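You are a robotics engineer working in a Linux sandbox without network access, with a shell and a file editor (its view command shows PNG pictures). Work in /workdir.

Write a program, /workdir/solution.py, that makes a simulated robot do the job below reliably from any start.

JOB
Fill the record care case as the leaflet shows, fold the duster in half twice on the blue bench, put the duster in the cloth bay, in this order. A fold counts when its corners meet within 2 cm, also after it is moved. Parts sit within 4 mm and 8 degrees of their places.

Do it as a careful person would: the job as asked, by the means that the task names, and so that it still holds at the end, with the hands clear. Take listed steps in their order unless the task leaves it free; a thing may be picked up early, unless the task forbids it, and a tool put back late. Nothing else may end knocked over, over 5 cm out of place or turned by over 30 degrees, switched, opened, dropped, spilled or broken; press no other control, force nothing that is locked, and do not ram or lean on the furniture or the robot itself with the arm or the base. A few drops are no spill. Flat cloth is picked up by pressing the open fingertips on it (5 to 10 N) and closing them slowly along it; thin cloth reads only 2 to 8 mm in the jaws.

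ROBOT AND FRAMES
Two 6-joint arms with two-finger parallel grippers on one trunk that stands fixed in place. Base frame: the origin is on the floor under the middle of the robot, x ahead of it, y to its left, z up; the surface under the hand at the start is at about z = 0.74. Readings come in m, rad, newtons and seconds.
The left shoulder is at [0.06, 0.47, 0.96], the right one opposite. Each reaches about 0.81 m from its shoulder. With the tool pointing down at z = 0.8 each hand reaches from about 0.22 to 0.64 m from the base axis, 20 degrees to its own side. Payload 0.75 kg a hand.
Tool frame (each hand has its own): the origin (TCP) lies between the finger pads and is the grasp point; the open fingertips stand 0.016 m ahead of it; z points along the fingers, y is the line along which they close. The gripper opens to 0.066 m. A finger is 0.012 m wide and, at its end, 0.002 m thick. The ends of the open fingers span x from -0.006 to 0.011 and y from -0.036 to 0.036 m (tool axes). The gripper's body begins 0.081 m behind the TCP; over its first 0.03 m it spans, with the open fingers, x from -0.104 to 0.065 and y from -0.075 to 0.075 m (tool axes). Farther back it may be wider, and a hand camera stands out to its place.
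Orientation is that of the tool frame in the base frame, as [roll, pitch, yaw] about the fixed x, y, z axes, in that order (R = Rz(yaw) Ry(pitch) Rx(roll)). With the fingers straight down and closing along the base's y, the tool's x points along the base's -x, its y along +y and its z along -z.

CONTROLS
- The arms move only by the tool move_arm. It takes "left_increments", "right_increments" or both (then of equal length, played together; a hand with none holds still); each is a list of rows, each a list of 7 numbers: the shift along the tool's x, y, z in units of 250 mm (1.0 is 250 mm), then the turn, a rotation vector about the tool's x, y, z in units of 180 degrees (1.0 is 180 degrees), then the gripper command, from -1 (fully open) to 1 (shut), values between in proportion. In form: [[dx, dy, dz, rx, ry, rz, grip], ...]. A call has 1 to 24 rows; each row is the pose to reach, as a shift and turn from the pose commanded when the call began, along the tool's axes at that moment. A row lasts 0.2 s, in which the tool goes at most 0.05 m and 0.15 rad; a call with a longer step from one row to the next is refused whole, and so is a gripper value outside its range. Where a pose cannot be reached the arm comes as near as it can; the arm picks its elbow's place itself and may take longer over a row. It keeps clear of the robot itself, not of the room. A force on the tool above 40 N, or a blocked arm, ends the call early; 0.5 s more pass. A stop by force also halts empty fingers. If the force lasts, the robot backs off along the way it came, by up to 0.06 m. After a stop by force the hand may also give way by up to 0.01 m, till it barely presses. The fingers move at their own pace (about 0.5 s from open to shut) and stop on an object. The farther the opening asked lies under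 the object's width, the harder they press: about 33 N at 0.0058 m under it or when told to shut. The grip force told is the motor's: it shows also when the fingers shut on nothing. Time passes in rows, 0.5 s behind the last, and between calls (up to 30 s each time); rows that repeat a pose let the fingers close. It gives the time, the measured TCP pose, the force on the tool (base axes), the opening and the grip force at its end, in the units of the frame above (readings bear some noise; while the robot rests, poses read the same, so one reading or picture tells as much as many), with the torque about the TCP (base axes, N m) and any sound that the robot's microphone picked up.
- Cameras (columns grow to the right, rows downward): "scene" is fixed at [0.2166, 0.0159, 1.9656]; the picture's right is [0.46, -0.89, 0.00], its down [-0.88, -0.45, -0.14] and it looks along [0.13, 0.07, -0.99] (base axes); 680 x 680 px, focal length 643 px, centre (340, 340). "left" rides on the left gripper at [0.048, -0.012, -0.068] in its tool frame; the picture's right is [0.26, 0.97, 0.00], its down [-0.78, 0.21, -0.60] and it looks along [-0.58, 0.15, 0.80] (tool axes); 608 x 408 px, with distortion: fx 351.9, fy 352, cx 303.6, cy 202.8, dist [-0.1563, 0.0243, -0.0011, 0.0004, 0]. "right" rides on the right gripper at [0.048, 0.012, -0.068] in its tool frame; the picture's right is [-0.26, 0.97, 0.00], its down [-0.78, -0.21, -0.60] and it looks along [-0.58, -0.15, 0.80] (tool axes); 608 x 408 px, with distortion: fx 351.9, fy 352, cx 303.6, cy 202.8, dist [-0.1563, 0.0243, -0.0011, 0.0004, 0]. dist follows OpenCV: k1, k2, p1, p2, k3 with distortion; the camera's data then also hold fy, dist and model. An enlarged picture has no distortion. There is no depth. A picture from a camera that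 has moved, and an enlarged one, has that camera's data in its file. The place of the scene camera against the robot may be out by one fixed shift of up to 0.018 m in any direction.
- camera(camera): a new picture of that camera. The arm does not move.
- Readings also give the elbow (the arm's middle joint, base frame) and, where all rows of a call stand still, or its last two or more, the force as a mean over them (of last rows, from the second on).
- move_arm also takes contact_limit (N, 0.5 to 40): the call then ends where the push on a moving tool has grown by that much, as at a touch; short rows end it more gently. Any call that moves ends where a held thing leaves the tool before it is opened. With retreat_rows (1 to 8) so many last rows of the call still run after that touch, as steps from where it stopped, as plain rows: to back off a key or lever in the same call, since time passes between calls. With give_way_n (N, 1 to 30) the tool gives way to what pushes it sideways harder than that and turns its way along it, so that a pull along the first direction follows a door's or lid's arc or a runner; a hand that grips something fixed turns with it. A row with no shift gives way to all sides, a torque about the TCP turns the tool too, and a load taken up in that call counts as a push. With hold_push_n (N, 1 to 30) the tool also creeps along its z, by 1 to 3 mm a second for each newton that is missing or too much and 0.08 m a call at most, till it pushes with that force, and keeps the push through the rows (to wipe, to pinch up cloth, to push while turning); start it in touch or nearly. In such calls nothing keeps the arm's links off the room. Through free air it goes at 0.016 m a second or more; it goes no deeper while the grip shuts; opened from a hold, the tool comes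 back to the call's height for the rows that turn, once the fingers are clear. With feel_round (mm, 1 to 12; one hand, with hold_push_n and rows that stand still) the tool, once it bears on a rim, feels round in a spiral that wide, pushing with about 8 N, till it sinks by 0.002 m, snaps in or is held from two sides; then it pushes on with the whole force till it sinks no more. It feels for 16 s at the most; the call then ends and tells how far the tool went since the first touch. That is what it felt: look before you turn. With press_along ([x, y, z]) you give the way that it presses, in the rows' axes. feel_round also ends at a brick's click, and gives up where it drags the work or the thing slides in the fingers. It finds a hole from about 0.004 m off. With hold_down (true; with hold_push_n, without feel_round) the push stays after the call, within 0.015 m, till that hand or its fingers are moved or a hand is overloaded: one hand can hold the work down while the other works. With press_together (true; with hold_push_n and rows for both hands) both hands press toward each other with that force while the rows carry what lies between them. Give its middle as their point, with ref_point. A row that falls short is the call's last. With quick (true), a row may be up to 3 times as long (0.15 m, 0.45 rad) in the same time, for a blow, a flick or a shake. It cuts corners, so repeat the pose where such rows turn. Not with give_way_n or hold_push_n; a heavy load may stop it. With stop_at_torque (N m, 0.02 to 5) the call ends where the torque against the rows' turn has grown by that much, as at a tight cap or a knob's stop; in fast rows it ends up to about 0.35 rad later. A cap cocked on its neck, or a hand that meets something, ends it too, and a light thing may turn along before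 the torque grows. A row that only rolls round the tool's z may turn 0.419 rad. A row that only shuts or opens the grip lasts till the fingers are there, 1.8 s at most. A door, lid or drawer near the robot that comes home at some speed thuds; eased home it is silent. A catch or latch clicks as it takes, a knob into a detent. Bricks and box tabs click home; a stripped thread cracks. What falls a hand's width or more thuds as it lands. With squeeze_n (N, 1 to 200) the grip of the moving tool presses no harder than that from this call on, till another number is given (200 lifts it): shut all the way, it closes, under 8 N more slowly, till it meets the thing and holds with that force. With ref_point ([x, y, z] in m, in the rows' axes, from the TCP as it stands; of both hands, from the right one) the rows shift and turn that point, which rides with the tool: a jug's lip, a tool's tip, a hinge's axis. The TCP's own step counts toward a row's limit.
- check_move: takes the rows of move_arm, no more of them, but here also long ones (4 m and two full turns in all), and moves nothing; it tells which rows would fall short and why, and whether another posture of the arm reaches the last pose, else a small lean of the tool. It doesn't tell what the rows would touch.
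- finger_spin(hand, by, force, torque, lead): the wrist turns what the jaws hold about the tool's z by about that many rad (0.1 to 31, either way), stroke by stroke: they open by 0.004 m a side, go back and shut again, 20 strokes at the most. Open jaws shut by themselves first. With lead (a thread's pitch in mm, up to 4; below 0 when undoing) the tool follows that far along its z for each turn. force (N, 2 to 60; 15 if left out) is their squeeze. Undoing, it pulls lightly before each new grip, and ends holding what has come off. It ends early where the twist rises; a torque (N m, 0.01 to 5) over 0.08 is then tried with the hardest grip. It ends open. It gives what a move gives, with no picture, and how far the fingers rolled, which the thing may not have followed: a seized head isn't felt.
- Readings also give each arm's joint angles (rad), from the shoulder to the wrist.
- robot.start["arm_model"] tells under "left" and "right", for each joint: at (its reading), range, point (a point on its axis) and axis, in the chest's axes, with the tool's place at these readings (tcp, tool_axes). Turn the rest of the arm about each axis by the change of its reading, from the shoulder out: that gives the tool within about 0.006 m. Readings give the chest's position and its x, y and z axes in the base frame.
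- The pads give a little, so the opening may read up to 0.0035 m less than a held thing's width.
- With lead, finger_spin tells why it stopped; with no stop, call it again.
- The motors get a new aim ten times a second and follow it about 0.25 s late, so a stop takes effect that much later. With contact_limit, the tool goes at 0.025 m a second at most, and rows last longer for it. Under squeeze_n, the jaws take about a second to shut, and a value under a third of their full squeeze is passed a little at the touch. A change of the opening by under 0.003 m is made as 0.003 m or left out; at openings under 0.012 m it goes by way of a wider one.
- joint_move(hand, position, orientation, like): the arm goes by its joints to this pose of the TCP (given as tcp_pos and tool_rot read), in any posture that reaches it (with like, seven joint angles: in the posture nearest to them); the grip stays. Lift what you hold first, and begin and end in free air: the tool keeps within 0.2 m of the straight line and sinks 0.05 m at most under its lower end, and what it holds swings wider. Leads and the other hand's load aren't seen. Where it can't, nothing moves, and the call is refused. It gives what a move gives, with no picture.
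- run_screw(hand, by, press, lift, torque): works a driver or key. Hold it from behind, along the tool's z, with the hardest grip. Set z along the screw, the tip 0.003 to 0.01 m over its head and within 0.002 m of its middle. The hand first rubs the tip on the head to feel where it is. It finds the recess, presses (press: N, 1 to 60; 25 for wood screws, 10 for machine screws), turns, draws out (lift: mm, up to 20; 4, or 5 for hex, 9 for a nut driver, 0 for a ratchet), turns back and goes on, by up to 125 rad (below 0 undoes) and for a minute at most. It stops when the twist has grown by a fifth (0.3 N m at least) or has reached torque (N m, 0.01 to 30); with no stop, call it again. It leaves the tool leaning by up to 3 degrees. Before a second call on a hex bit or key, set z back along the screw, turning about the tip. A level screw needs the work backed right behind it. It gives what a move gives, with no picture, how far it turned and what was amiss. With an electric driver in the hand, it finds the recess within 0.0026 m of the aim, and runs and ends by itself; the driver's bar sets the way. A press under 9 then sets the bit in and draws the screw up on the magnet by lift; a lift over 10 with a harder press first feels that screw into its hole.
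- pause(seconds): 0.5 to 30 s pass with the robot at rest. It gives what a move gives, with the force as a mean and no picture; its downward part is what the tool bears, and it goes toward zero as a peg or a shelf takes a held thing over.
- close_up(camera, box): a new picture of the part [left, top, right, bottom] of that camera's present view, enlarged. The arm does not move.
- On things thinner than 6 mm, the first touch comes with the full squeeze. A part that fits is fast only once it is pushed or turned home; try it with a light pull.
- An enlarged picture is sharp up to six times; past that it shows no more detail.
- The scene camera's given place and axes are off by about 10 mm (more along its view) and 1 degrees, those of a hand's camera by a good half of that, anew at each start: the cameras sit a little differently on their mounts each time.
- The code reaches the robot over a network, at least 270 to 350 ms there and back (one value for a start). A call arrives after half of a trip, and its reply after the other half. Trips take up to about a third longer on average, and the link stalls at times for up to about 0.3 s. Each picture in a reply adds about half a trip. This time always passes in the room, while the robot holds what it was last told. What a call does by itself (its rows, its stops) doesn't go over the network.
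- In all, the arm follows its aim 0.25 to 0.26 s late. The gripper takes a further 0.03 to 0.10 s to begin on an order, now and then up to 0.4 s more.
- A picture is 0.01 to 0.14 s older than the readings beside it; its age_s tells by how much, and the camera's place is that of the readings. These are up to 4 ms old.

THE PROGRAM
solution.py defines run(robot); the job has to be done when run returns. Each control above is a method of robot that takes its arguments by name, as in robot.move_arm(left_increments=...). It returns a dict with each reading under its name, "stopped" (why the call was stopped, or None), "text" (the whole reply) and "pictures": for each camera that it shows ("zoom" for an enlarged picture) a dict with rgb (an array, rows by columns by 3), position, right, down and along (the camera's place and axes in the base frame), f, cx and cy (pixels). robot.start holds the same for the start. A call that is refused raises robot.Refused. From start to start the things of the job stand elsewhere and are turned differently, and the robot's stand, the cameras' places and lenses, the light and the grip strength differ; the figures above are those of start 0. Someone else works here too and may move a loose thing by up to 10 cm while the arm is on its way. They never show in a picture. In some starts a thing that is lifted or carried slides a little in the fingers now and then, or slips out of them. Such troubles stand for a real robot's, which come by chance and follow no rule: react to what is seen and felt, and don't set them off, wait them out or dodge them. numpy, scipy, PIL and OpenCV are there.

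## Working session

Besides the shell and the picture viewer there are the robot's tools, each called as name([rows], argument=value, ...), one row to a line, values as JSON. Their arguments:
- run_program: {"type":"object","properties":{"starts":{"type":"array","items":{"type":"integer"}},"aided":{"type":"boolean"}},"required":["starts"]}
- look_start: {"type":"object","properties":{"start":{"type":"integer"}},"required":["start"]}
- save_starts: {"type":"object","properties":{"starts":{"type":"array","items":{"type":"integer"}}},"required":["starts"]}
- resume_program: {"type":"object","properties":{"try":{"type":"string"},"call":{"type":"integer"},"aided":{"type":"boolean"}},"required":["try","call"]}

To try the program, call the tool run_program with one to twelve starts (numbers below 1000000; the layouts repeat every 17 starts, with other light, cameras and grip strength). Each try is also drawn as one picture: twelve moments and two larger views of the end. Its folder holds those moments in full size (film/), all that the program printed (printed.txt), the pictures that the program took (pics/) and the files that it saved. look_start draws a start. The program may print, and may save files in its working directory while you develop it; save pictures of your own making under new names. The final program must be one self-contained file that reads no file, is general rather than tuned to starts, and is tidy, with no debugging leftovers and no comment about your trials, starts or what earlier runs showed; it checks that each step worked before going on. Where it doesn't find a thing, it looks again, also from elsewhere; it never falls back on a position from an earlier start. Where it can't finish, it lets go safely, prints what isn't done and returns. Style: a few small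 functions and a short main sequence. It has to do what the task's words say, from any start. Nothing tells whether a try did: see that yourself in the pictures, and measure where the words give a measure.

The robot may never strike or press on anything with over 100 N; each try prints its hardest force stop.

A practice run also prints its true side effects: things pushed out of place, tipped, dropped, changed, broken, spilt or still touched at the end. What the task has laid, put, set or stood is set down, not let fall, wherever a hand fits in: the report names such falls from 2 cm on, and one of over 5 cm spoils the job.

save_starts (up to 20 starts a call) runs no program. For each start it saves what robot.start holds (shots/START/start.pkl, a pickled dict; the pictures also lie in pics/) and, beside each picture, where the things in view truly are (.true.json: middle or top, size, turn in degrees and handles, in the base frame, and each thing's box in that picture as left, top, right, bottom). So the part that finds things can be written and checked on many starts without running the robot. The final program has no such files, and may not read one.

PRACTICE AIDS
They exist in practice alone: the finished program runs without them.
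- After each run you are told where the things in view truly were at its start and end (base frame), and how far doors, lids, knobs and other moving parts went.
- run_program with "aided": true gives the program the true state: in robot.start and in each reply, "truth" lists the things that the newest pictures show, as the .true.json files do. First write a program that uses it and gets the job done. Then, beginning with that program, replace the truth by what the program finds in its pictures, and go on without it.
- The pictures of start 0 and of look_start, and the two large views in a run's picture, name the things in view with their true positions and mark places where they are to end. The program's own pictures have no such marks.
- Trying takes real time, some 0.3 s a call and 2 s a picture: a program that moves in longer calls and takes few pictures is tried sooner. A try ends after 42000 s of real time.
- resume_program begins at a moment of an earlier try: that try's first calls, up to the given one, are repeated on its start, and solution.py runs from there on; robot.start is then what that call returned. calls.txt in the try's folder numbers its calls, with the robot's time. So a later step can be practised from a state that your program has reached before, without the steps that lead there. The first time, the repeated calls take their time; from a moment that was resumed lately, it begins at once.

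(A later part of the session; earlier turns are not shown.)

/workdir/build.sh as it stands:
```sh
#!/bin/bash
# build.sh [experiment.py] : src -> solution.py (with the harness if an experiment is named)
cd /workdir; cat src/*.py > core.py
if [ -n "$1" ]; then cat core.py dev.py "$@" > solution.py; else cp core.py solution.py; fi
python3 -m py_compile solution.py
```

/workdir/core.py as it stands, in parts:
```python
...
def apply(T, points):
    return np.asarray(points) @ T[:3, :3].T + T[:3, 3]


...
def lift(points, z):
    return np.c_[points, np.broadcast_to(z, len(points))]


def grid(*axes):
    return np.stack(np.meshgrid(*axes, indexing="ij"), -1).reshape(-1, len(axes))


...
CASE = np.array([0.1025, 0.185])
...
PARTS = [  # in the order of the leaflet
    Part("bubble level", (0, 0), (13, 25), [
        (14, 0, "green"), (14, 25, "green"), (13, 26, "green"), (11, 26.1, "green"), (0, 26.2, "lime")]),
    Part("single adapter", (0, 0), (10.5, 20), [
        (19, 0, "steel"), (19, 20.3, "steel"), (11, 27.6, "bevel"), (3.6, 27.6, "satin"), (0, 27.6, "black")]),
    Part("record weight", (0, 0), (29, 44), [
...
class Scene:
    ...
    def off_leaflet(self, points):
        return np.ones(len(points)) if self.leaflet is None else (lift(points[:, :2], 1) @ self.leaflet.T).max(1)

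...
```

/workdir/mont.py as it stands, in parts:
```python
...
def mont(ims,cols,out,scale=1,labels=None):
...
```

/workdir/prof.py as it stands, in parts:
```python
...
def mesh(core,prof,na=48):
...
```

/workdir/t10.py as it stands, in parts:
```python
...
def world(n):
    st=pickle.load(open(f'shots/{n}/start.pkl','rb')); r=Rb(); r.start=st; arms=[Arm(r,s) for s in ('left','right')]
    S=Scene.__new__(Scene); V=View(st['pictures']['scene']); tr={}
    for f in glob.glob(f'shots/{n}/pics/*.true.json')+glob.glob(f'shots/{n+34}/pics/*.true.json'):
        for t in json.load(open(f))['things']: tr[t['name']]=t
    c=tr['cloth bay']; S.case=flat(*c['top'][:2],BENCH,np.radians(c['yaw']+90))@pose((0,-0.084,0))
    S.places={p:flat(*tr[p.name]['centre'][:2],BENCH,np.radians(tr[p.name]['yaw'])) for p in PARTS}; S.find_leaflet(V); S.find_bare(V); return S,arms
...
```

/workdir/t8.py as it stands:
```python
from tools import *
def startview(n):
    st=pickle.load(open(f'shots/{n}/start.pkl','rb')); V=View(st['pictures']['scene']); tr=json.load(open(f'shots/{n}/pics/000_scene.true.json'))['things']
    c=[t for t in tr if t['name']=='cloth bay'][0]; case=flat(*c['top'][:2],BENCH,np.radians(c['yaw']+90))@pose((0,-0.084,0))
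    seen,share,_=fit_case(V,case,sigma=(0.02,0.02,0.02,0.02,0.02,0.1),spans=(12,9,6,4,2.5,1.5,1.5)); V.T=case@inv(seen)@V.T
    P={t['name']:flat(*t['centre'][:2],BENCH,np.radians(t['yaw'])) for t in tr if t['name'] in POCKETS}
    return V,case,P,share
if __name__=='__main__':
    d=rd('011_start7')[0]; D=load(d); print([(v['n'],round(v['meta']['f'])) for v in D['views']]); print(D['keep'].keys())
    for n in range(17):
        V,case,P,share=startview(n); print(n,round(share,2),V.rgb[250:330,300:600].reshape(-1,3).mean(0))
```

```bash
cd /workdir && cat src/40_plan.py src/50_pack.py dev.py tr.py e13.py e14.py
```

```text
# ---------------------------------------------------------------- planning a move

EASE = 0.003  # how far each finger opens to let go
PAD = np.array([0.0025, 0, 0.016])  # between the fingertips
BODY = np.vstack([  # the undersides of the rail, the motor and the camera, in the tool frame
    grid(np.linspace(-0.03, 0.034, 7), np.linspace(-0.075, 0.075, 15), [-0.065]),
    grid(np.linspace(-0.105, -0.04, 7), np.linspace(-0.075, 0.075, 15), [-0.081]),
    grid([-0.105, 0.065], np.linspace(-0.075, 0.075, 15), [-0.081, -0.11]),
    grid([0.045, 0.056, 0.067], np.linspace(-0.025, 0.025, 5), [-0.066])])


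@cache
def hand_points(opening):
    """Points all over the gripper, in the tool frame."""
    points = [BODY]
    for share in np.linspace(0, 1, 11) ** 1.3:
        half = np.array([0.0085 + 0.0215 * share, 0.0015 + 0.0125 * share])
        ring = np.vstack([outline(half, 0, 0.007)[0], grid((-1, 1), (-1, 1)) * half]) + (PAD[0], opening / 2 + half[1])
        points += [lift(ring * (1, side), PAD[2] - 0.061 * share) for side in (-1, 1)]
    return np.vstack(points)


def hand_room(scene, T, opening, part):
    """How far the gripper at T stays from everything but this part."""
    points = apply(T, hand_points(round(opening, 3)))
    return min(scene.clearance(points, [part]), points[:len(BODY), 2].min() - BENCH - FLOOR)


def crowding(room):
    return np.inf if room < 0.0015 else 60 * max(0.009 - room, 0) + 2 * max(0.03 - room, 0)


def strain(arm, T):
    """How awkward it is for the arm to work at T and above it."""
    if not (arm.reaches(T) and arm.reaches(raised(T, 0.05))):
        return np.inf
    q = arm.joints(T)
    return 0.1 * q[3] ** 2 + 0.02 * q[5] ** 2 + 2 * max(0.72 - q[2], 0) + max(0.6 - q[4], 0)


Grasp = namedtuple("Grasp", "cost arm T opening held")  # held: the part in the tool frame once the jaws are shut
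Move = namedtuple("Move", "cost part grasp goal")


def grasp_pose(part, place, yaw, tilt, along, low):
    """Tool pose with the fingertips no lower than low over the part's foot."""
    touch = min(0.008, (part.band[1] - low) / 2)
    height = low + touch * np.cos(tilt) + 0.0085 * abs(np.sin(tilt))
    return tool(apply(place, (along, 0, height)), yaw, tilt) @ pose((0, 0, touch) - PAD)


def grasps(scene, arms, part, direct):
    """The ways to take a part where it stands, the best first. As they shut, the jaws turn it by the skew."""
    place, found = scene.places[part], []
    alongs = (0, -0.014, 0.014, -0.027, 0.027) if part.long else (0,)
    skews = (0,) if part.round else (0, -0.15, 0.15) if direct else (0, -0.15, 0.15, -0.3, 0.3, -0.45, 0.45)
    low = part.band[0] if direct or part.band[0] > 0.015 else part.band[0] - 0.005
    for arm, turn, along, skew in product(arms, range(part.symmetry), alongs, skews):
        yaw, known = heading(place) + 2 * np.pi * turn / part.symmetry, len(found)
        for tilt in np.arange(0, 0.5 if direct else 0.92, 0.06):
            T = grasp_pose(part, place, yaw + skew, tilt, along, low)
            cost = strain(arm, T) + tilt + 1.2 * abs(skew) + 10 * abs(along)
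            for gap in (0.009, 0.0055) if cost < np.inf and len(found) < known + 6 else ():
                opening = min(part.width / np.cos(skew) + 0.035 * abs(np.tan(skew)) + 2 * gap, OPEN)
                room = hand_room(scene, T, opening, part)
                if room > 0.003:
                    held = inv(grasp_pose(part, place, yaw, tilt, along, low)) @ place
                    found.append(Grasp(cost + crowding(room) + 40 * (0.009 - gap), arm, T, opening, held))
    return sorted(found, key=lambda grasp: grasp.cost)


def best_move(scene, part, options, goals, limit):
    """The best grasp and pose to set the part down at, below a limit of cost; goals are pairs of cost and pose."""
    best = Move(limit, part, None, None)
    for grasp, (cost, goal) in product(options[:40], goals):
        cost += grasp.cost
        if cost < best.cost and np.linalg.norm(goal[:2, 3] - grasp.arm.shoulder[:2, 3]) < 0.76:
            T = goal @ inv(grasp.held)
            cost += strain(grasp.arm, T)
            cost += crowding(hand_room(scene, T, part.width + 2 * EASE, part)) if cost < best.cost else 0
            best = Move(cost, part, grasp, goal) if cost < best.cost else best
    return best


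def turned(place, count):
    return [place @ flat(0, 0, 0, 2 * np.pi * k / count) for k in range(count)]


def resting_places(scene, arms, part):
    """Free places in the bay and on the bench, cheapest where the arm next to the pockets can take the part well."""
    shoulder = min((arm.shoulder[:2, 3] for arm in arms), key=lambda s: np.linalg.norm(s - scene.pocket(part)[:2, 3]))
    bay = apply(scene.case, lift(grid(*[np.linspace(-0.054, 0.054, 5)] * 2) + BAY[0], FLOOR))
    spots = []
    for spot in np.vstack([bay, scene.bare]):
        room = scene.clearance(spot[None] + (0, 0, 0.005), [part]) - part.size
        far = np.linalg.norm(spot[:2] - shoulder)
        way = np.linalg.norm(spot[:2] - scene.places[part][:2, 3])
        if room > 0.012 and way > 0.04 and 0.33 < far < 0.65:
            spots.append((8 * max(0.05 - room, 0) + 6 * max(far - 0.54, 0) + way + 0.3 * (spot[2] > BENCH), spot))
    return [(cost, T) for cost, spot in sorted(spots, key=lambda spot: spot[0]) for T in turned(pose(spot), 18)]


def in_the_way(scene, arms, part):
    """The loose part that stands most in the way: of the best grasp on this one, or else in the bay."""
    alone = copy(scene)
    alone.places = {other: T for other, T in scene.places.items() if other is part or scene.seated(other)}
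    options, others = grasps(alone, arms, part, False), set(scene.places) - set(alone.places)
    if not (options and others):
        raise Unfinished("the %s is out of reach" % part.name)
    needed = apply(scene.case, [(*BAY[0], RIM)]) if grasps(scene, arms, part, False) else apply(options[0].T, hand_points(OPEN))
    return min(others, key=lambda other: other.distance(apply(inv(scene.places[other]), needed)).min())


def plan_move(scene, arms, part):
    """The next move: the part to its pocket, else to a better place, else one that is in its way to another place."""
    pockets = [(0, T) for T in turned(scene.pocket(part), part.symmetry)]
    direct = best_move(scene, part, grasps(scene, arms, part, True), pockets, np.inf)
    for _ in range(3):
        if direct.cost < 0.9:
            return direct
        aside = best_move(scene, part, grasps(scene, arms, part, False), resting_places(scene, arms, part), direct.cost - 0.45)
        if aside.grasp or direct.grasp:
            return aside if aside.grasp else direct
        part = in_the_way(scene, arms, part)
    raise Unfinished("there is no room for the hand at the %s" % part.name)


# ---------------------------------------------------------------- packing the case

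class Retry(Exception):
    """Things are not as they were seen; the step begins anew with a fresh look."""


def travel(scene, arm, goal, part=None, held=None):
    """Go to a pose, up, across and down, no higher than it takes to pass over everything."""
    points = hand_points(round(arm.grip if part is None else part.width, 3))
    if part is not None:
        points = np.vstack([points, apply(held, part.mesh[::2, ::3]).reshape(-1, 3)])
    start = arm.T
    for level in BENCH + np.arange(0.015, 0.25, 0.012):
        ends = [raised(T, max(level - apply(T, points)[:, 2].min(), 0)) for T in (start, goal)]
        path = sweep(*map(arm.joints, ends))
        between = [arm.place(q) for q in np.linspace(arm.joints(ends[0]), path[-1], 3 * len(path) + 1)]
        if all(scene.clearance(cloud, [part]) > 0.01 and cloud[:, 2].min() > BENCH + 0.012 for cloud in (apply(T, points) for T in between)):
            break
    return arm.follow(arm.line(start, ends[0], 0.015) + path + arm.line(ends[1], goal, 0.015))


def park(scene, arm):
    travel(scene, arm, arm.parking())


def survey(scene, arms):
    """Look where everything stands; what the fixed camera does not show is looked for with the hands' cameras."""
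    view = scene.zoom(apply(scene.case, (0.15, 0, 0)), 0.38)
    scene.find_case(view)
    scene.find_leaflet(view)
    scene.find_bare(view)
    missing = scene.find_parts(view, PARTS)
    if missing:
        raise Unfinished("the %s was not found" % missing[0].name)


def see_part(scene, arm, part, guess):
    """The part on its surface as the hand camera sees it now."""
    T, match = fit_part(arm.look(), part, guess, 0.004, rise=0.001)
    if match < SURE or np.linalg.norm(T[:3, 3] - guess[:3, 3]) > 0.008:
        raise Retry
    return T


def see_held(view, arm, part, held):
    """The part in the tool frame, also where it has slid or turned in the fingers."""
    best = fit_part(view, part, arm.T @ held, 0.002, tilt=0.04, rise=0.002)
    if best[1] < SURE + 0.1:
        slips = [pose((x, 0, z), (0, tip, 0)) for x, z, tip in product((0, -0.006, 0.006), (0, 0.006, 0.012), (0, -0.25, 0.25))]
        best = max((fit_part(view, part, arm.T @ slip @ held, 0.004, tilt=0.2, rise=0.004) for slip in slips), key=lambda fit: fit[1])
    return inv(arm.T) @ best[0] if best[1] > SURE - 0.2 else held


def see_case(scene, view, guess, places):
    """The case as the hand camera sees it now, beside these parts."""
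    case, share, _ = fit_case(without(view, places), guess, (0.003, 0.003, 0.002, 0.006, 0.006, 0.01), (12, 8, 5, 3, 2, 2))
    if share < 0.5:
        raise Retry
    return case


def take(scene, part, grasp):
    """Shut the jaws on a part, looking at it again on the way."""
    arm, place = grasp.arm, scene.places[part]
    relative, arm.grip, arm.trim = inv(place) @ grasp.T, grasp.opening, arm.trim * 0
    rise = apply(place, part.mesh)[..., 2].max() + 0.012 - apply(grasp.T, hand_points(OPEN))[:, 2].min()
    backs = [pose(rise * (np.array([0, 0, 1]) - share * np.r_[grasp.T[:2, 2], 0])) for share in (1, 0.5, 0)]
    back = max(backs, key=lambda back: min(hand_room(scene, blend(np.eye(4), back, k) @ grasp.T, grasp.opening, part) for k in (0.3, 0.6, 1)).clip(max=0.007))
    travel(scene, arm, back @ grasp.T)
    seen = see_part(scene, arm, part, place)
    T = raised(seen, place[2, 3] - seen[2, 3]) @ relative
    arm.settle(back @ T, 0.001, 2)
    arm.settle(T, 0.0012, 2)
    arm.stay([part.width + 0.004, 0, 0, 0])
    if abs(arm.opening - part.width) > 0.005:
        raise Retry
    return inv(arm.T) @ T @ grasp.held


def let_go(scene, arm, part):
    arm.stay([part.width + 2 * EASE] * 3)
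    arm.move(raised(arm.T, 0.035), step=0.008)


def set_down(scene, arm, part, held, goal):
    """Stand the held part on the bench or in the bay."""
    travel(scene, arm, raised(goal, 0.012) @ inv(held), part, held)
    held = see_held(arm.look(), arm, part, held)
    arm.settle(raised(goal, 0.005) @ inv(held), 0.001, 2)
    arm.move(raised(goal, -0.0005) @ inv(held), step=0.002)
    scene.places[part] = goal
    let_go(scene, arm, part)


def nearest_turn(part, goal, T):
    """The goal, turned about its axis as much like T as the part's shape allows."""
    turn, step = heading(inv(goal) @ T), 2 * np.pi / part.symmetry
    return goal @ flat(0, 0, 0, turn if part.round else step * np.round(turn / step))


def insert(scene, arm, part, held, goal):
    """Bring the held part over its pocket by what the hand camera sees, and lower it in."""
    case, local, depth = scene.case, inv(scene.case) @ goal, FOAM - FLOOR
    others = {other: T for other, T in scene.places.items() if other is not part}
    travel(scene, arm, raised(goal, depth + 0.02) @ inv(held), part, held)
    for attempt in range(7):
        view = arm.look()
        held = see_held(view, arm, part, held)
        case = see_case(scene, view, case, {**{other: case @ inv(scene.case) @ T for other, T in others.items()}, part: arm.T @ held})
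        T = nearest_turn(part, case @ local, arm.T @ held) @ inv(held)
        arm.settle(raised(T, depth + (0.006 if attempt == 0 else 0.003)))
        if attempt == 0:
            continue
        arm.move(raised(T, depth - 0.005), step=0.002)
        if arm.T[2, 3] - T[2, 3] < depth - 0.0025:
            lowest = apply(inv(case) @ T, hand_points(round(part.width, 3)))[:, 2].min()
            arm.move(raised(T, max(FOAM + 0.0005 - lowest, -0.0005)), step=0.002)
            scene.places[part] = goal
            return let_go(scene, arm, part)
        arm.move(raised(arm.T, 0.005), step=0.002)
    raise Retry


def pack(scene, arms):
    """Put the parts in their pockets, in the order of the leaflet."""
    for _ in range(40):
        survey(scene, arms)
        waiting = [part for part in PARTS if not scene.seated(part)]
        if not waiting:
            return
        _, part, grasp, goal = plan_move(scene, arms, waiting[0])
        try:
            held = take(scene, part, grasp)
            put = insert if np.allclose(goal[:3, 3], scene.pocket(part)[:3, 3]) else set_down
            put(scene, grasp.arm, part, held, goal)
        except Retry:
            raise
        park(scene, grasp.arm)
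    raise Unfinished("the %s is not in its pocket" % waiting[0].name)

# ======== development harness (not part of the final program)
import pickle, time, traceback, sys
LOG=[]; NOTE=open('notes.txt','w')
np.set_printoptions(precision=4,suppress=True,linewidth=200)
CLOCK=[0.0,0]
def note(*a): print('[%d %.0f]'%(CLOCK[1],CLOCK[0]),*a,file=NOTE,flush=True)
class Spy:
    def __init__(s,robot): s._r=robot; s.start=robot.start; s.Refused=robot.Refused; s.truth=robot.start.get('truth')
    def __getattr__(s,name):
        f=getattr(s._r,name)
        def call(**kw):
            r=f(**kw); CLOCK[1]+=1; CLOCK[0]=r.get('clock',CLOCK[0]); s.last=r
            if r.get('truth'): s.truth=list({t['name']:t for t in (s.truth or [])+r['truth']}.values())
            LOG.append(dict(n=CLOCK[1],call=name,kw=kw,r={k:v for k,v in r.items() if k!='pictures'}))
            extra=[l for l in r['text'].split('\n') if not l.startswith(('clock','left_','right_','chest','taken')) and 'joints allow' not in l and 'times; it' not in l and 'stops so far' not in l]
            if r['stopped'] or extra: note('REPLY',name,r['stopped'],extra)
            return r
        return call
VIEWS=[]
_vi=View.__init__
def _vinit(s,pic): _vi(s,pic); s.n=CLOCK[1]; VIEWS.append(s); s.meta={k:v for k,v in pic.items() if k!='rgb'}
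View.__init__=_vinit
KEEP={}
def thing(robot,name): return [t for t in robot.truth if t['name']==name][0]
def harness(main):
    def run(robot):
        t0=time.process_time(); spy=Spy(robot)
        try: main(spy)
        except Exception: note(traceback.format_exc()); print(traceback.format_exc()[-600:])
        finally:
            note('cpu',time.process_time()-t0)
            pickle.dump(dict(log=LOG,keep=KEEP,start={k:v for k,v in robot.start.items() if k!='pictures'},views=[dict(n=v.n,T=v.T,meta=v.meta,hidden=np.packbits(v.hidden)) for v in VIEWS]),open('log.pkl','wb'))
    return run
import os, hashlib
def setup(robot,sides=('left','right')):
    """park, find the case, calibrate (cached between dev runs)"""
    arms={s:Arm(robot,s) for s in ('left','right')}
    for a in arms.values(): a.jump(a.parking())
    S=Scene(robot); KEEP['case']=S.case; note('case',S.case[:3,3],heading(S.case))
    key=hashlib.md5(repr((robot.start['right_tcp_pos'],robot.start['left_tcp_pos'],robot.start['pictures']['scene']['f'])).encode()).hexdigest()[:8]
    for s in sides:
        a=arms[s]; f='/workdir/cache/%s_%s.pkl'%(key,s)
        if os.path.exists(f):
            e,c=pickle.load(open(f,'rb')); a.errors=e
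            D=twist(inv(a.shoulder)@S.case@inv(c)@a.shoulder@pose(e[6:9],e[9:12])); a.errors[6:12]=D
        else:
            calibrate(a,S.case); a.swing(a.parking())
            try: pickle.dump((a.errors,S.case),open(f,'wb'))
            except Exception as ex: note('no cache',ex)
        note(s,np.degrees(a.errors[:6]),a.errors[6:9]*1000,np.degrees(a.errors[9:12]),a.errors[12:15]*1000,np.degrees(a.errors[15:])); KEEP[s]=a.errors
    return S,arms['left'],arms['right']
def room(robot,S):
    """true base frame -> room frame"""
    c=thing(robot,'cloth bay'); return S.case@inv(flat(*c['top'][:2],BENCH,np.radians(c['yaw']+90))@pose((0,-0.084,0)))
def resumed(robot,pat):
    """arms and scene of an earlier try"""
    import glob
    D=pickle.load(open(sorted(glob.glob('/workdir/runs/%s*'%pat))[0]+'/log.pkl','rb')); now=robot.start
    robot.start={**D['start'],**now}; arms=[Arm(robot,s) for s in ('left','right')]
    for a in arms: a.errors=KEEP[a.side]=D['keep'].get(a.side,np.zeros(18)); a.grip=0 if now[a.side+'_gripper_force']>5 else min(a.opening,OPEN)
    S=Scene.__new__(Scene); S.robot=robot; S.places={}; S.case=KEEP['case']=D['keep']['case']; v=D['views'][0]
    S.whole=View(dict(v['meta'],rgb=np.zeros((680,680,3),np.uint8))); VIEWS.pop(); S.whole.T=v['T']; KEEP['resumed']=pat
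    for a in arms:
        last=[l for l in D['log'] if l['r'].get('clock')==now['clock']]
        a.aim=a.shoulder@forward(a.lead(a.q,0))
    return S,*arms

# tracing wrappers
def short(p): return ''.join(w[0] for w in p.name.split())
def mm(v): return (np.asarray(v)*1000).round(1)
def wrap(name,after=None,before=None,owner=None):
    f=getattr(owner,name) if owner else globals()[name]
    def g(*a,**k):
        if before: before(*a,**k)
        r=f(*a,**k)
        if after: after(r,*a,**k)
        return r
    if owner: setattr(owner,name,g)
    else: globals()[name]=g
FITS=KEEP.setdefault('fits',[]); LAST={}
def tiltof(T): return np.degrees(np.arccos(np.clip(abs(T[2,2]),0,1))).round(1)
wrap('plan_move',lambda r,S,arms,p: note('PLAN',short(r.part),r.grasp.arm.side,'cost %.2f'%r.cost,'tilt',tiltof(r.grasp.T),'at',mm(S.places[r.part][:2,3]),'to',mm(r.goal[:3,3]),'q',np.degrees(r.grasp.arm.joints(r.goal@inv(r.grasp.held))).round()))
def _fp(r,v,p,T,*a,**k):
    LAST['m']=max(r[1],LAST.get('m',0)) if LAST.get('n')==v.n else r[1]; LAST['n']=v.n
wrap('fit_part',_fp)
wrap('see_part',lambda r,S,a,p,g: (FITS.append((LAST['n'],p.name,r)),note(' see_part',mm((r-g)[:3,3]),'m %.2f'%LAST['m'])))
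wrap('see_held',lambda r,v,a,p,h: (FITS.append((v.n,p.name,a.T@r)),note(' held',mm((a.T@r-a.T@h)[:3,3]),'tilt',tiltof(a.T@r),'m %.2f'%LAST['m'],'open',a.opening)))
wrap('fit_case',lambda r,*a,**k: LAST.update(share=r[1]))
wrap('see_case',lambda r,S,v,g,pl: (FITS.append((v.n,'case',r)),note(' case',mm(apply(r,(0,-0.1,0))-apply(g,(0,-0.1,0))),'tilt',tiltof(r),'share %.2f'%LAST['share'])))
wrap('move',lambda r,a,*g,**k: note('  move',mm((a.T-g[-1])[:3,3]),'z',mm(a.T[2,3]-BENCH),'F',a.force,'' if r else 'SHORT'),owner=Arm)
wrap('stay',lambda r,a,g,**k: note('  jaws',mm(g[-1]),mm(a.opening)),owner=Arm)
def _sv(r,S,arms):
    note('SURVEY',[(short(p),mm((inv(S.pocket(p))@S.places[p])[:2,3]).tolist()) for p in PARTS if support(S.case,S.places[p][:3,3])>BENCH],'case',mm(S.case[:2,3]),np.degrees(heading(S.case)).round(1))
wrap('survey',_sv)
def main(robot):
    S,L,R=setup(robot); pack(S,[L,R])
run=harness(main)
def main(robot):
    S,L,R=resumed(robot,'024'); T=R.T
    def lag(): return (backward(inv(R.shoulder)@R.aim)-R.q)*1000
    def ramp(j,s,step,n=22,tag=''):
        q0=R.q; base=R.lead(q0,0); play({R:[base]*2}); out=[]; q0=R.q; moved=0
        for k in range(1,n):
            q=base+s*k*step*np.eye(6)[j]; ok=play({R:[q]}); out.append('%.0f:%.0f'%((q-q0)[j]*1000,(R.q-q0)[j]*1000)); moved+=abs(R.q-q0)[j]>0.003
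            if moved>3 or not ok: break
        note(tag,j,s,*out[-9:],ok)
    R.stay([0.05]*3); R.move(raised(T,0.04),step=0.01)
    for r in (0.45,0.58):
        R.jump(tool(R.shoulder[:3,3]+(r*np.cos(0.3),r*np.sin(0.3),-0.05),0.3))
        for j,step in ((0,0.0008),(1,0.004),(2,0.002),(4,0.0015)):
            for s in (1,-1): ramp(j,s,step,tag=r)
    R.swing(raised(T,0.1)); R.move(raised(T,0.003),step=0.01); R.settle(T,0.001,2); R.trim*=0; R.stay([0.03,0,0,0]); T=R.T; q0=R.q
    for k in range(1,22):
        q=R.lead(R.joints(raised(T,0.005*k)),np.array([0,-1,0,0,0,0])); ok=play({R:[q]}); note(k,((R.T-T)[:3,3]*1000).round(),lag().round(),((R.q-q0)*1000).round(),R.force,R.opening)
        if not ok: break
run=harness(main)
```

```bash
cd /workdir && cat cl.py e11.py tools.py show.py t10.py t12.py
```

```text
def truth_corners(robot,S): return apply(room(robot,S),np.array(thing(robot,'duster')['own_corners']))
def corners(robot,S,half=0.27,at=(0.07,0.34,0)):
    v=S.zoom(apply(S.case,at),half); t=thing(robot,'duster'); c=truth_corners(robot,S)
    d=np.linalg.norm(c[:,None]-c,axis=-1)*1000
    note('corners',(c*1000).round().astype(int).tolist(),'AB AC AD BC BD CD',d[np.triu_indices(4,1)].round(),'top',t['top_z'],t['lies_open']); return c
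TIP=np.array([0.0025,0,0.016])
def tip(a): return apply(a.T,TIP)
def state(a,s=''): note(a.side[0],s,'tip',(tip(a)*1000).round(1),'F',a.force,'open',a.opening)
def ang(u): return np.arctan2(u[1],u[0])
def reaching(a,p,yaw):
    for t in np.arange(0,1.0,0.01):
        T=tool((0,0,0),yaw,t); T[:3,3]=p-apply(T,TIP)+(0,0,0.0085*np.sin(t))
        q=a.joints(T)
        if q[2]>0.62 and q[1]<1.17: return T
    raise Unfinished('reach %s %s'%(a.side,p))
def up(p,z): return np.r_[p[:2],BENCH+z]
def carry(plan,step=0.015):
    """plan: {arm:[(x,y,z,yaw),...]}"""
    keys={a:np.vstack([np.r_[tip(a),k[0][3]]]+list(k)) for a,k in plan.items()}
    for a,k in keys.items(): k[0,3]=k[0,3]+(ang(np.cross(a.T[:3,1],(0,0,1)))-k[0,3]+np.pi)%(2*np.pi)-np.pi
    legs=np.max([np.linalg.norm(np.diff(k,axis=0)*(1,1,1,0.15),axis=1) for k in keys.values()],axis=0); s=np.r_[0,np.cumsum(legs)]
    t=np.linspace(0,s[-1],int(s[-1]/step)+2)[1:]
    paths={a:[a.joints(reaching(a,w[:3],w[3])) for w in np.array([np.interp(t,s,c) for c in k.T]).T] for a,k in keys.items()}
    ok=play({a:a.leads(p,True) for a,p in paths.items()})
    for a in plan: note(a.side[0],'carry',ok,'err',((tip(a)-keys[a][-1,:3])*1000).round(1),'open',a.opening,'q',np.degrees(a.q).round())
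def key(p,z,yaw): return np.r_[p[:2],BENCH+z,yaw]
def park(*arms):
    carry({a:[key(tip(a),0.14,ang(np.cross(a.T[:3,1],(0,0,1))))] for a in arms},0.03) if 0 else None
    for a in arms:
        y=ang(np.cross(a.T[:3,1],(0,0,1))); p=tip(a); r=unit(np.r_[p[:2]-a.shoulder[:2,3],0])
        a.move(reaching(a,up(p,0.05),y),reaching(a,up(p-0.03*r,0.17),y)); a.swing(a.parking())

def press(a,p,yaw,opening,push):
    T=reaching(a,up(p,0),yaw); r=np.linalg.norm(p[:2]-a.shoulder[:2,3]); z=BENCH+0.0
    a.grip=opening; a.swing(reaching(a,up(p,0.12),yaw)); a.move(reaching(a,up(p,0.03),yaw),raised(T,0.012))
    path=[a.joints(raised(T,h)) for h in (0.009,0.006,0.003,0.001,0.0)]; aims=a.leads(path,False)
    aims+=[aims[-1]+np.array([0,push*r/150*k,0,0,0,0]) for k in (0.5,1,1,1)]
    play({a:aims}); note(a.side[0],'off',((a.T-T)[:3,3]*1000).round(1),'rot',np.degrees(twist(inv(T)@a.T)[3:]).round(1),a.force); return T
def closeup(a,box=(184,123,424,283)):
    z=View(a.robot.close_up(camera=a.side,box=list(box))['pictures']['zoom']); z.T=a.eye(z.told); return z

def pinch(a,p,yaw,opening=0.036,push=6,look=False,n=9,inward=None):
    T=press(a,p,yaw,opening,push); base=backward(inv(a.shoulder)@a.aim); q0=a.joints(T)
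    if look: closeup(a)
    gs=np.linspace(opening,0,n+1)[1:].tolist()+[0]
    aims=[base+(0 if inward is None else a.joints(pose(inward*(opening-g)/2)@T)-q0) for g in gs]
    for k in range(3):
        rows=[]
        for q,g in zip(aims,gs): a.grip=g; rows.append(a.row(a.shoulder@forward(q)))
        r=a.robot.move_arm(**{a.side+'_increments':rows}); a.read(r); a.aim=a.told if r['stopped'] else a.shoulder@forward(aims[-1])
        if not r['stopped']: break
        i=min(int(np.searchsorted(-np.array(gs),-a.opening)),len(gs)-1); gs,aims=gs[i:],aims[i:]
    state(a,'shut'); T[:2,3]=a.T[:2,3]
    a.move(raised(T,0.012),step=0.004); state(a,'lifted')
    if look: closeup(a)
def yaw_of(a): return ang(np.cross(a.T[:3,1],(0,0,1)))
def slide(a,p,yaw,goal,turn,push=3,opening=0.066):
    T=press(a,p,yaw,opening,push); n=int(max(np.linalg.norm(goal[:2]-p[:2])/0.008,abs(turn)/0.05))+1
    path=[a.joints(reaching(a,up(p+(goal-p)*k/n,0),yaw+turn*k/n)) for k in range(1,n+1)]; aims=[]
    for q0,q in zip([a.joints(T)]+path,path):
        d=np.clip((q-q0)/0.0012,-1,1); d[1]=1; aims.append(q+friction_lead(q,d)+np.array([0,push*np.hypot(*forward(q)[:2,3])/150,0,0,0,0]))
    play({a:aims+aims[-1:]}); state(a,'slid'); note('short',(tip(a)-goal)*1000,np.degrees(yaw_of(a)-yaw-turn)); a.move(raised(a.T,0.03),step=0.005)
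def frame(c):
    A,B,C,D=c; u=unit((C-B+D-A)*(1,1,0)); return u,np.cross((0,0,1),u)
def letgo(*arms,opening=0.03):
    for g in (0.006,0.012,0.02,opening):
        for a in arms: a.grip=g
        play({a:[backward(inv(a.shoulder)@a.aim)] for a in arms})
def variant(n):
    f='/workdir/cache/variant'; k=int(open(f).read()) if os.path.exists(f) else 0; open(f,'w').write(str(k+1)); note('VARIANT',k%n); return k%n
def main(robot):
    S,L,R=setup(robot); c=corners(robot,S); u,v=frame(c); O=c.mean(0); y0=S.case[1,3]+0.185; x0=S.case[0,3]-0.13
    goal=np.array([x0+0.165,y0+0.03+0.145,O[2]]); turn=-ang(u); p=O-0.09*v
    slide(L,p,ang(u),goal-0.09*np.array([0,1,0]),turn); park(L)
    A,B,C,D=c=corners(robot,S); u,v=frame(c)
    pinch(R,(B+C)/2+0.012*v,ang(v)-0.2,0.03,look=True); A,B,C,D=c=truth_corners(robot,S); u,v=frame(c)
    pinch(L,(A+D)/2-0.012*v,ang(-v),0.03,look=True); corners(robot,S)
    pr,pl=tip(R),tip(L); w=np.linalg.norm(pr-pl)+0.003; note('w',w)
    def both(x,z,y=y0+0.04): return np.array([x,y+w,BENCH+z,-np.pi/2]),np.array([x,y,BENCH+z,1.4])
    def go(*ks): carry({L:[k[0] for k in ks],R:[k[1] for k in ks]})
    go(both(pr[0],0.16)); corners(robot,S); closeup(L,(4,0,604,402))
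    go(both(x0+0.19,0.16),both(x0+0.15,0.125),both(x0+0.03,0.025),both(x0+0.015,0.004)); corners(robot,S)
    letgo(L,R); park(L,R); A,B,C,D=c=corners(robot,S)
    u=np.array([1.,0,0]); v=unit((A+D-B-C)*(1,1,0)); u=np.cross(v,(0,0,1)); p=c.mean(0)-0.07*u
    pinch(L,p,ang(u),0.04,push=8,look=True); p=tip(L)
    carry({L:[key(p,0.17,ang(u))]}); corners(robot,S); closeup(L,(4,0,604,402))
    carry({L:[key(p-0.03*v,0.14,ang(u)),key(p-0.135*v,0.03,ang(u)),key(p-0.15*v,0.006,ang(u))]}); letgo(L); park(L); corners(robot,S)
run=harness(main)
import pickle,glob,json,cv2,numpy as np,os
from mont import mont
from core import *
np.set_printoptions(precision=4,suppress=True,linewidth=200)
def rd(pat): return sorted(glob.glob(f'/workdir/runs/{pat}*'))
_L={}
def load(d):
    if d not in _L: _L[d]=pickle.load(open(f'{d}/log.pkl','rb'))
    return _L[d]
_M={}
def view(d,n):
    D=load(d); v=[v for v in D['views'] if v['n']==n][0]
    if d not in _M:
        fs=[f for f in sorted(glob.glob(f'{d}/pics/*.json')) if not f.endswith('true.json') and not os.path.basename(f).startswith('000')]
        fs.sort(key=lambda f:int(os.path.basename(f).split('_')[0])); _M[d]=[(f,json.load(open(f))) for f in fs]
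    f=_M[d][[l['n'] for l in D['log'] if l['call'] in ('camera','close_up')].index(n)][0]
    V=View(dict(v['meta'],rgb=cv2.imread(f[:-5]+'.png')[...,::-1].copy())); V.T=v['T']; V.n=n; V.file=f
    V.hidden=np.unpackbits(v['hidden'])[:V.hidden.size].reshape(V.hidden.shape); return V
def dots(im,px,col=(0,255,0),r=10):
    for p in px: cv2.circle(im,tuple(np.clip(np.round(p*16),-1e5,1e5).astype(int).tolist()),r,col,-1,cv2.LINE_AA,4)
    return im
def overlay(v,edges,T,im=None,col=(0,255,0),r=10):
    im=np.ascontiguousarray(v.rgb.copy()) if im is None else im
    cs,_=cv2.findContours(v.hidden,0,1); cv2.drawContours(im,cs,-1,(255,0,0),1)
    return dots(im,edge_pixels(v,edges,T)[1],col,r)
import sys
from tools import *
d=rd(sys.argv[1])[0]; D=load(d); ims=[];lab=[]
vs=D['views'][int(sys.argv[2]):] if ',' not in sys.argv[2] else [v for v in D['views'] if v['n'] in eval(sys.argv[2])]
for v in vs:
    V=view(d,v['n']); im=V.rgb
    im=cv2.resize(im,(408,408),interpolation=cv2.INTER_AREA) if im.shape[0]>500 else im[::-1,::-1][:,100:508]
    ims.append(im);lab.append(v['n'])
mont(ims,int(sys.argv[3]) if len(sys.argv)>3 else 4,'v/a.png',labels=lab,scale=float(sys.argv[4]) if len(sys.argv)>4 else 0.8)
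from tools import *
import time,sys
from t8 import startview
class Rb: pass
def world(n):
    st=pickle.load(open(f'shots/{n}/start.pkl','rb')); r=Rb(); r.start=st; arms=[Arm(r,s) for s in ('left','right')]
    S=Scene.__new__(Scene); V=View(st['pictures']['scene']); tr={}
    for f in glob.glob(f'shots/{n}/pics/*.true.json')+glob.glob(f'shots/{n+34}/pics/*.true.json'):
        for t in json.load(open(f))['things']: tr[t['name']]=t
    c=tr['cloth bay']; S.case=flat(*c['top'][:2],BENCH,np.radians(c['yaw']+90))@pose((0,-0.084,0))
    S.places={p:flat(*tr[p.name]['centre'][:2],BENCH,np.radians(tr[p.name]['yaw'])) for p in PARTS}; S.find_leaflet(V); S.find_bare(V); return S,arms
def tilt(T): return np.degrees(np.arccos(-T[2,2]))
if __name__=='__main__':
  for n in eval(sys.argv[1]):
    S,arms=world(n); out=[]; t=time.time()
    try:
      for p in PARTS:
        for k in range(5):
            cost,o,g,goal=plan_move(S,arms,p); T=goal@inv(g.held)
            r1,r2=hand_room(S,g.T,g.opening,o),hand_room(S,T,o.width+2*EASE,o)
            S.places[o]=goal; out.append('%s%s:%s%.0f(%.0f,%.0f)'%(''.join(w[0] for w in o.name.split()),'' if S.seated(o) else '*' if goal[2,3]>0.743 else '#',g.arm.side[0],tilt(g.T),r1*1000,r2*1000))
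            if S.seated(p): break
    except Unfinished as e: out.append(str(e))
    print(n,'%.0fs'%(time.time()-t),*out,flush=True)
from tools import *
import sys
d=rd('020')[0]; D=load(d)
for l in D['log']:
    if l['n'] in (61,62,63):
        r=l['r']; print(l['n'],r['right_tcp_pos'],r['right_force'],r['right_joint angles'],r['stopped'])
        if l['n']==63: print(np.array(l['kw']['right_increments'])[:8,:6]*np.repeat([250,180],3)); print(r['text'][:900])
P={p.name:p for p in PARTS}; ims={}
for n,name,T in D['keep']['fits']:
    V=view(d,n); ims[n]=overlay(V,case_edges if name=='case' else P[name].edges,T,ims.get(n),(0,255,0) if name!='case' else (255,0,255),r=14)
mont([i[::-1,::-1] for i in ims.values()],3,'v/a.png',labels=list(ims))
```

View /workdir/start0/pics/000_scene.png

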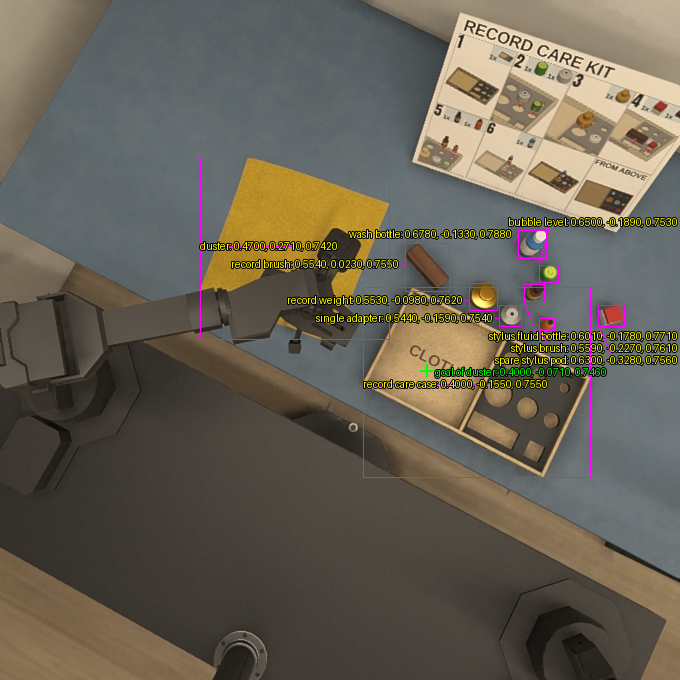

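```bash
cd /workdir && ./build.sh && cat > t13.py <<'E'
from t10 import *
ims=[]
for n in range(17):
    S,arms=world(n); W=PARTS[2]; p=S.places[W][:2,3]
    rs=[np.linalg.norm(p-a.shoulder[:2,3]) for a in arms]
    print(n,p.round(3),np.round(rs,3))
    im=np.full((330,300,3),255,np.uint8)
    def px(P): P=np.atleast_2d(P); return np.c_[(0.12-P[:,1])*500,(0.85-P[:,0])*500].round().astype(np.int32)
    cv2.polylines(im,[px(apply(S.case,lift(np.array([[1,1],[1,-1],[-1,-1],[-1,1]])*CASE,0)))],True,(0,0,0))
    for q in PARTS:
        cv2.fillConvexPoly(im,cv2.convexHull(px(apply(S.places[q],q.mesh.reshape(-1,3)))),(255,160,0) if q is W else (200,200,200) if PARTS.index(q)<2 else (0,0,200))
    t=np.linspace(-1,1.5,80)
    for a in arms: cv2.polylines(im,[px(a.shoulder[:2,3]+0.62*np.c_[np.cos(t-0.5*(a.side=='left')),np.sin(t-0.5*(a.side=='left'))])],False,(255,0,0))
    g=lift(grid(np.arange(0.3,0.85,0.004),np.arange(-0.5,0.12,0.004)),0); 
    for u,v in px(g[S.off_leaflet(g)<0]): 
        if 0<=u<300 and 0<=v<330: im[v,u]=(0,160,0)
    ims.append(im)
mont(ims,6,'v/a.png',labels=list(range(17)))
E
python3 t13.py
```

```text
0 [ 0.553 -0.098] [0.752 0.618]
1 [ 0.619 -0.073] [0.779 0.686]
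2 [ 0.64  -0.028] [0.765 0.729]
3 [ 0.571 -0.071] [0.744 0.648]
4 [ 0.635 -0.062] [0.783 0.705]
5 [ 0.561 -0.075] [0.74  0.638]
6 [ 0.633 -0.049] [0.773 0.711]
7 [ 0.635 -0.212] [0.892 0.63 ]
8 [ 0.55  -0.088] [0.743 0.621]
9 [ 0.642 -0.058] [0.786 0.713]
10 [ 0.555 -0.09 ] [0.747 0.624]
11 [ 0.55  -0.083] [0.739 0.624]
12 [ 0.63  -0.063] [0.78 0.7 ]
13 [ 0.562 -0.07 ] [0.737 0.642]
14 [ 0.547 -0.085] [0.738 0.621]
15 [ 0.599 -0.072] [0.764 0.67 ]
16 [ 0.63  -0.061] [0.779 0.701]
```

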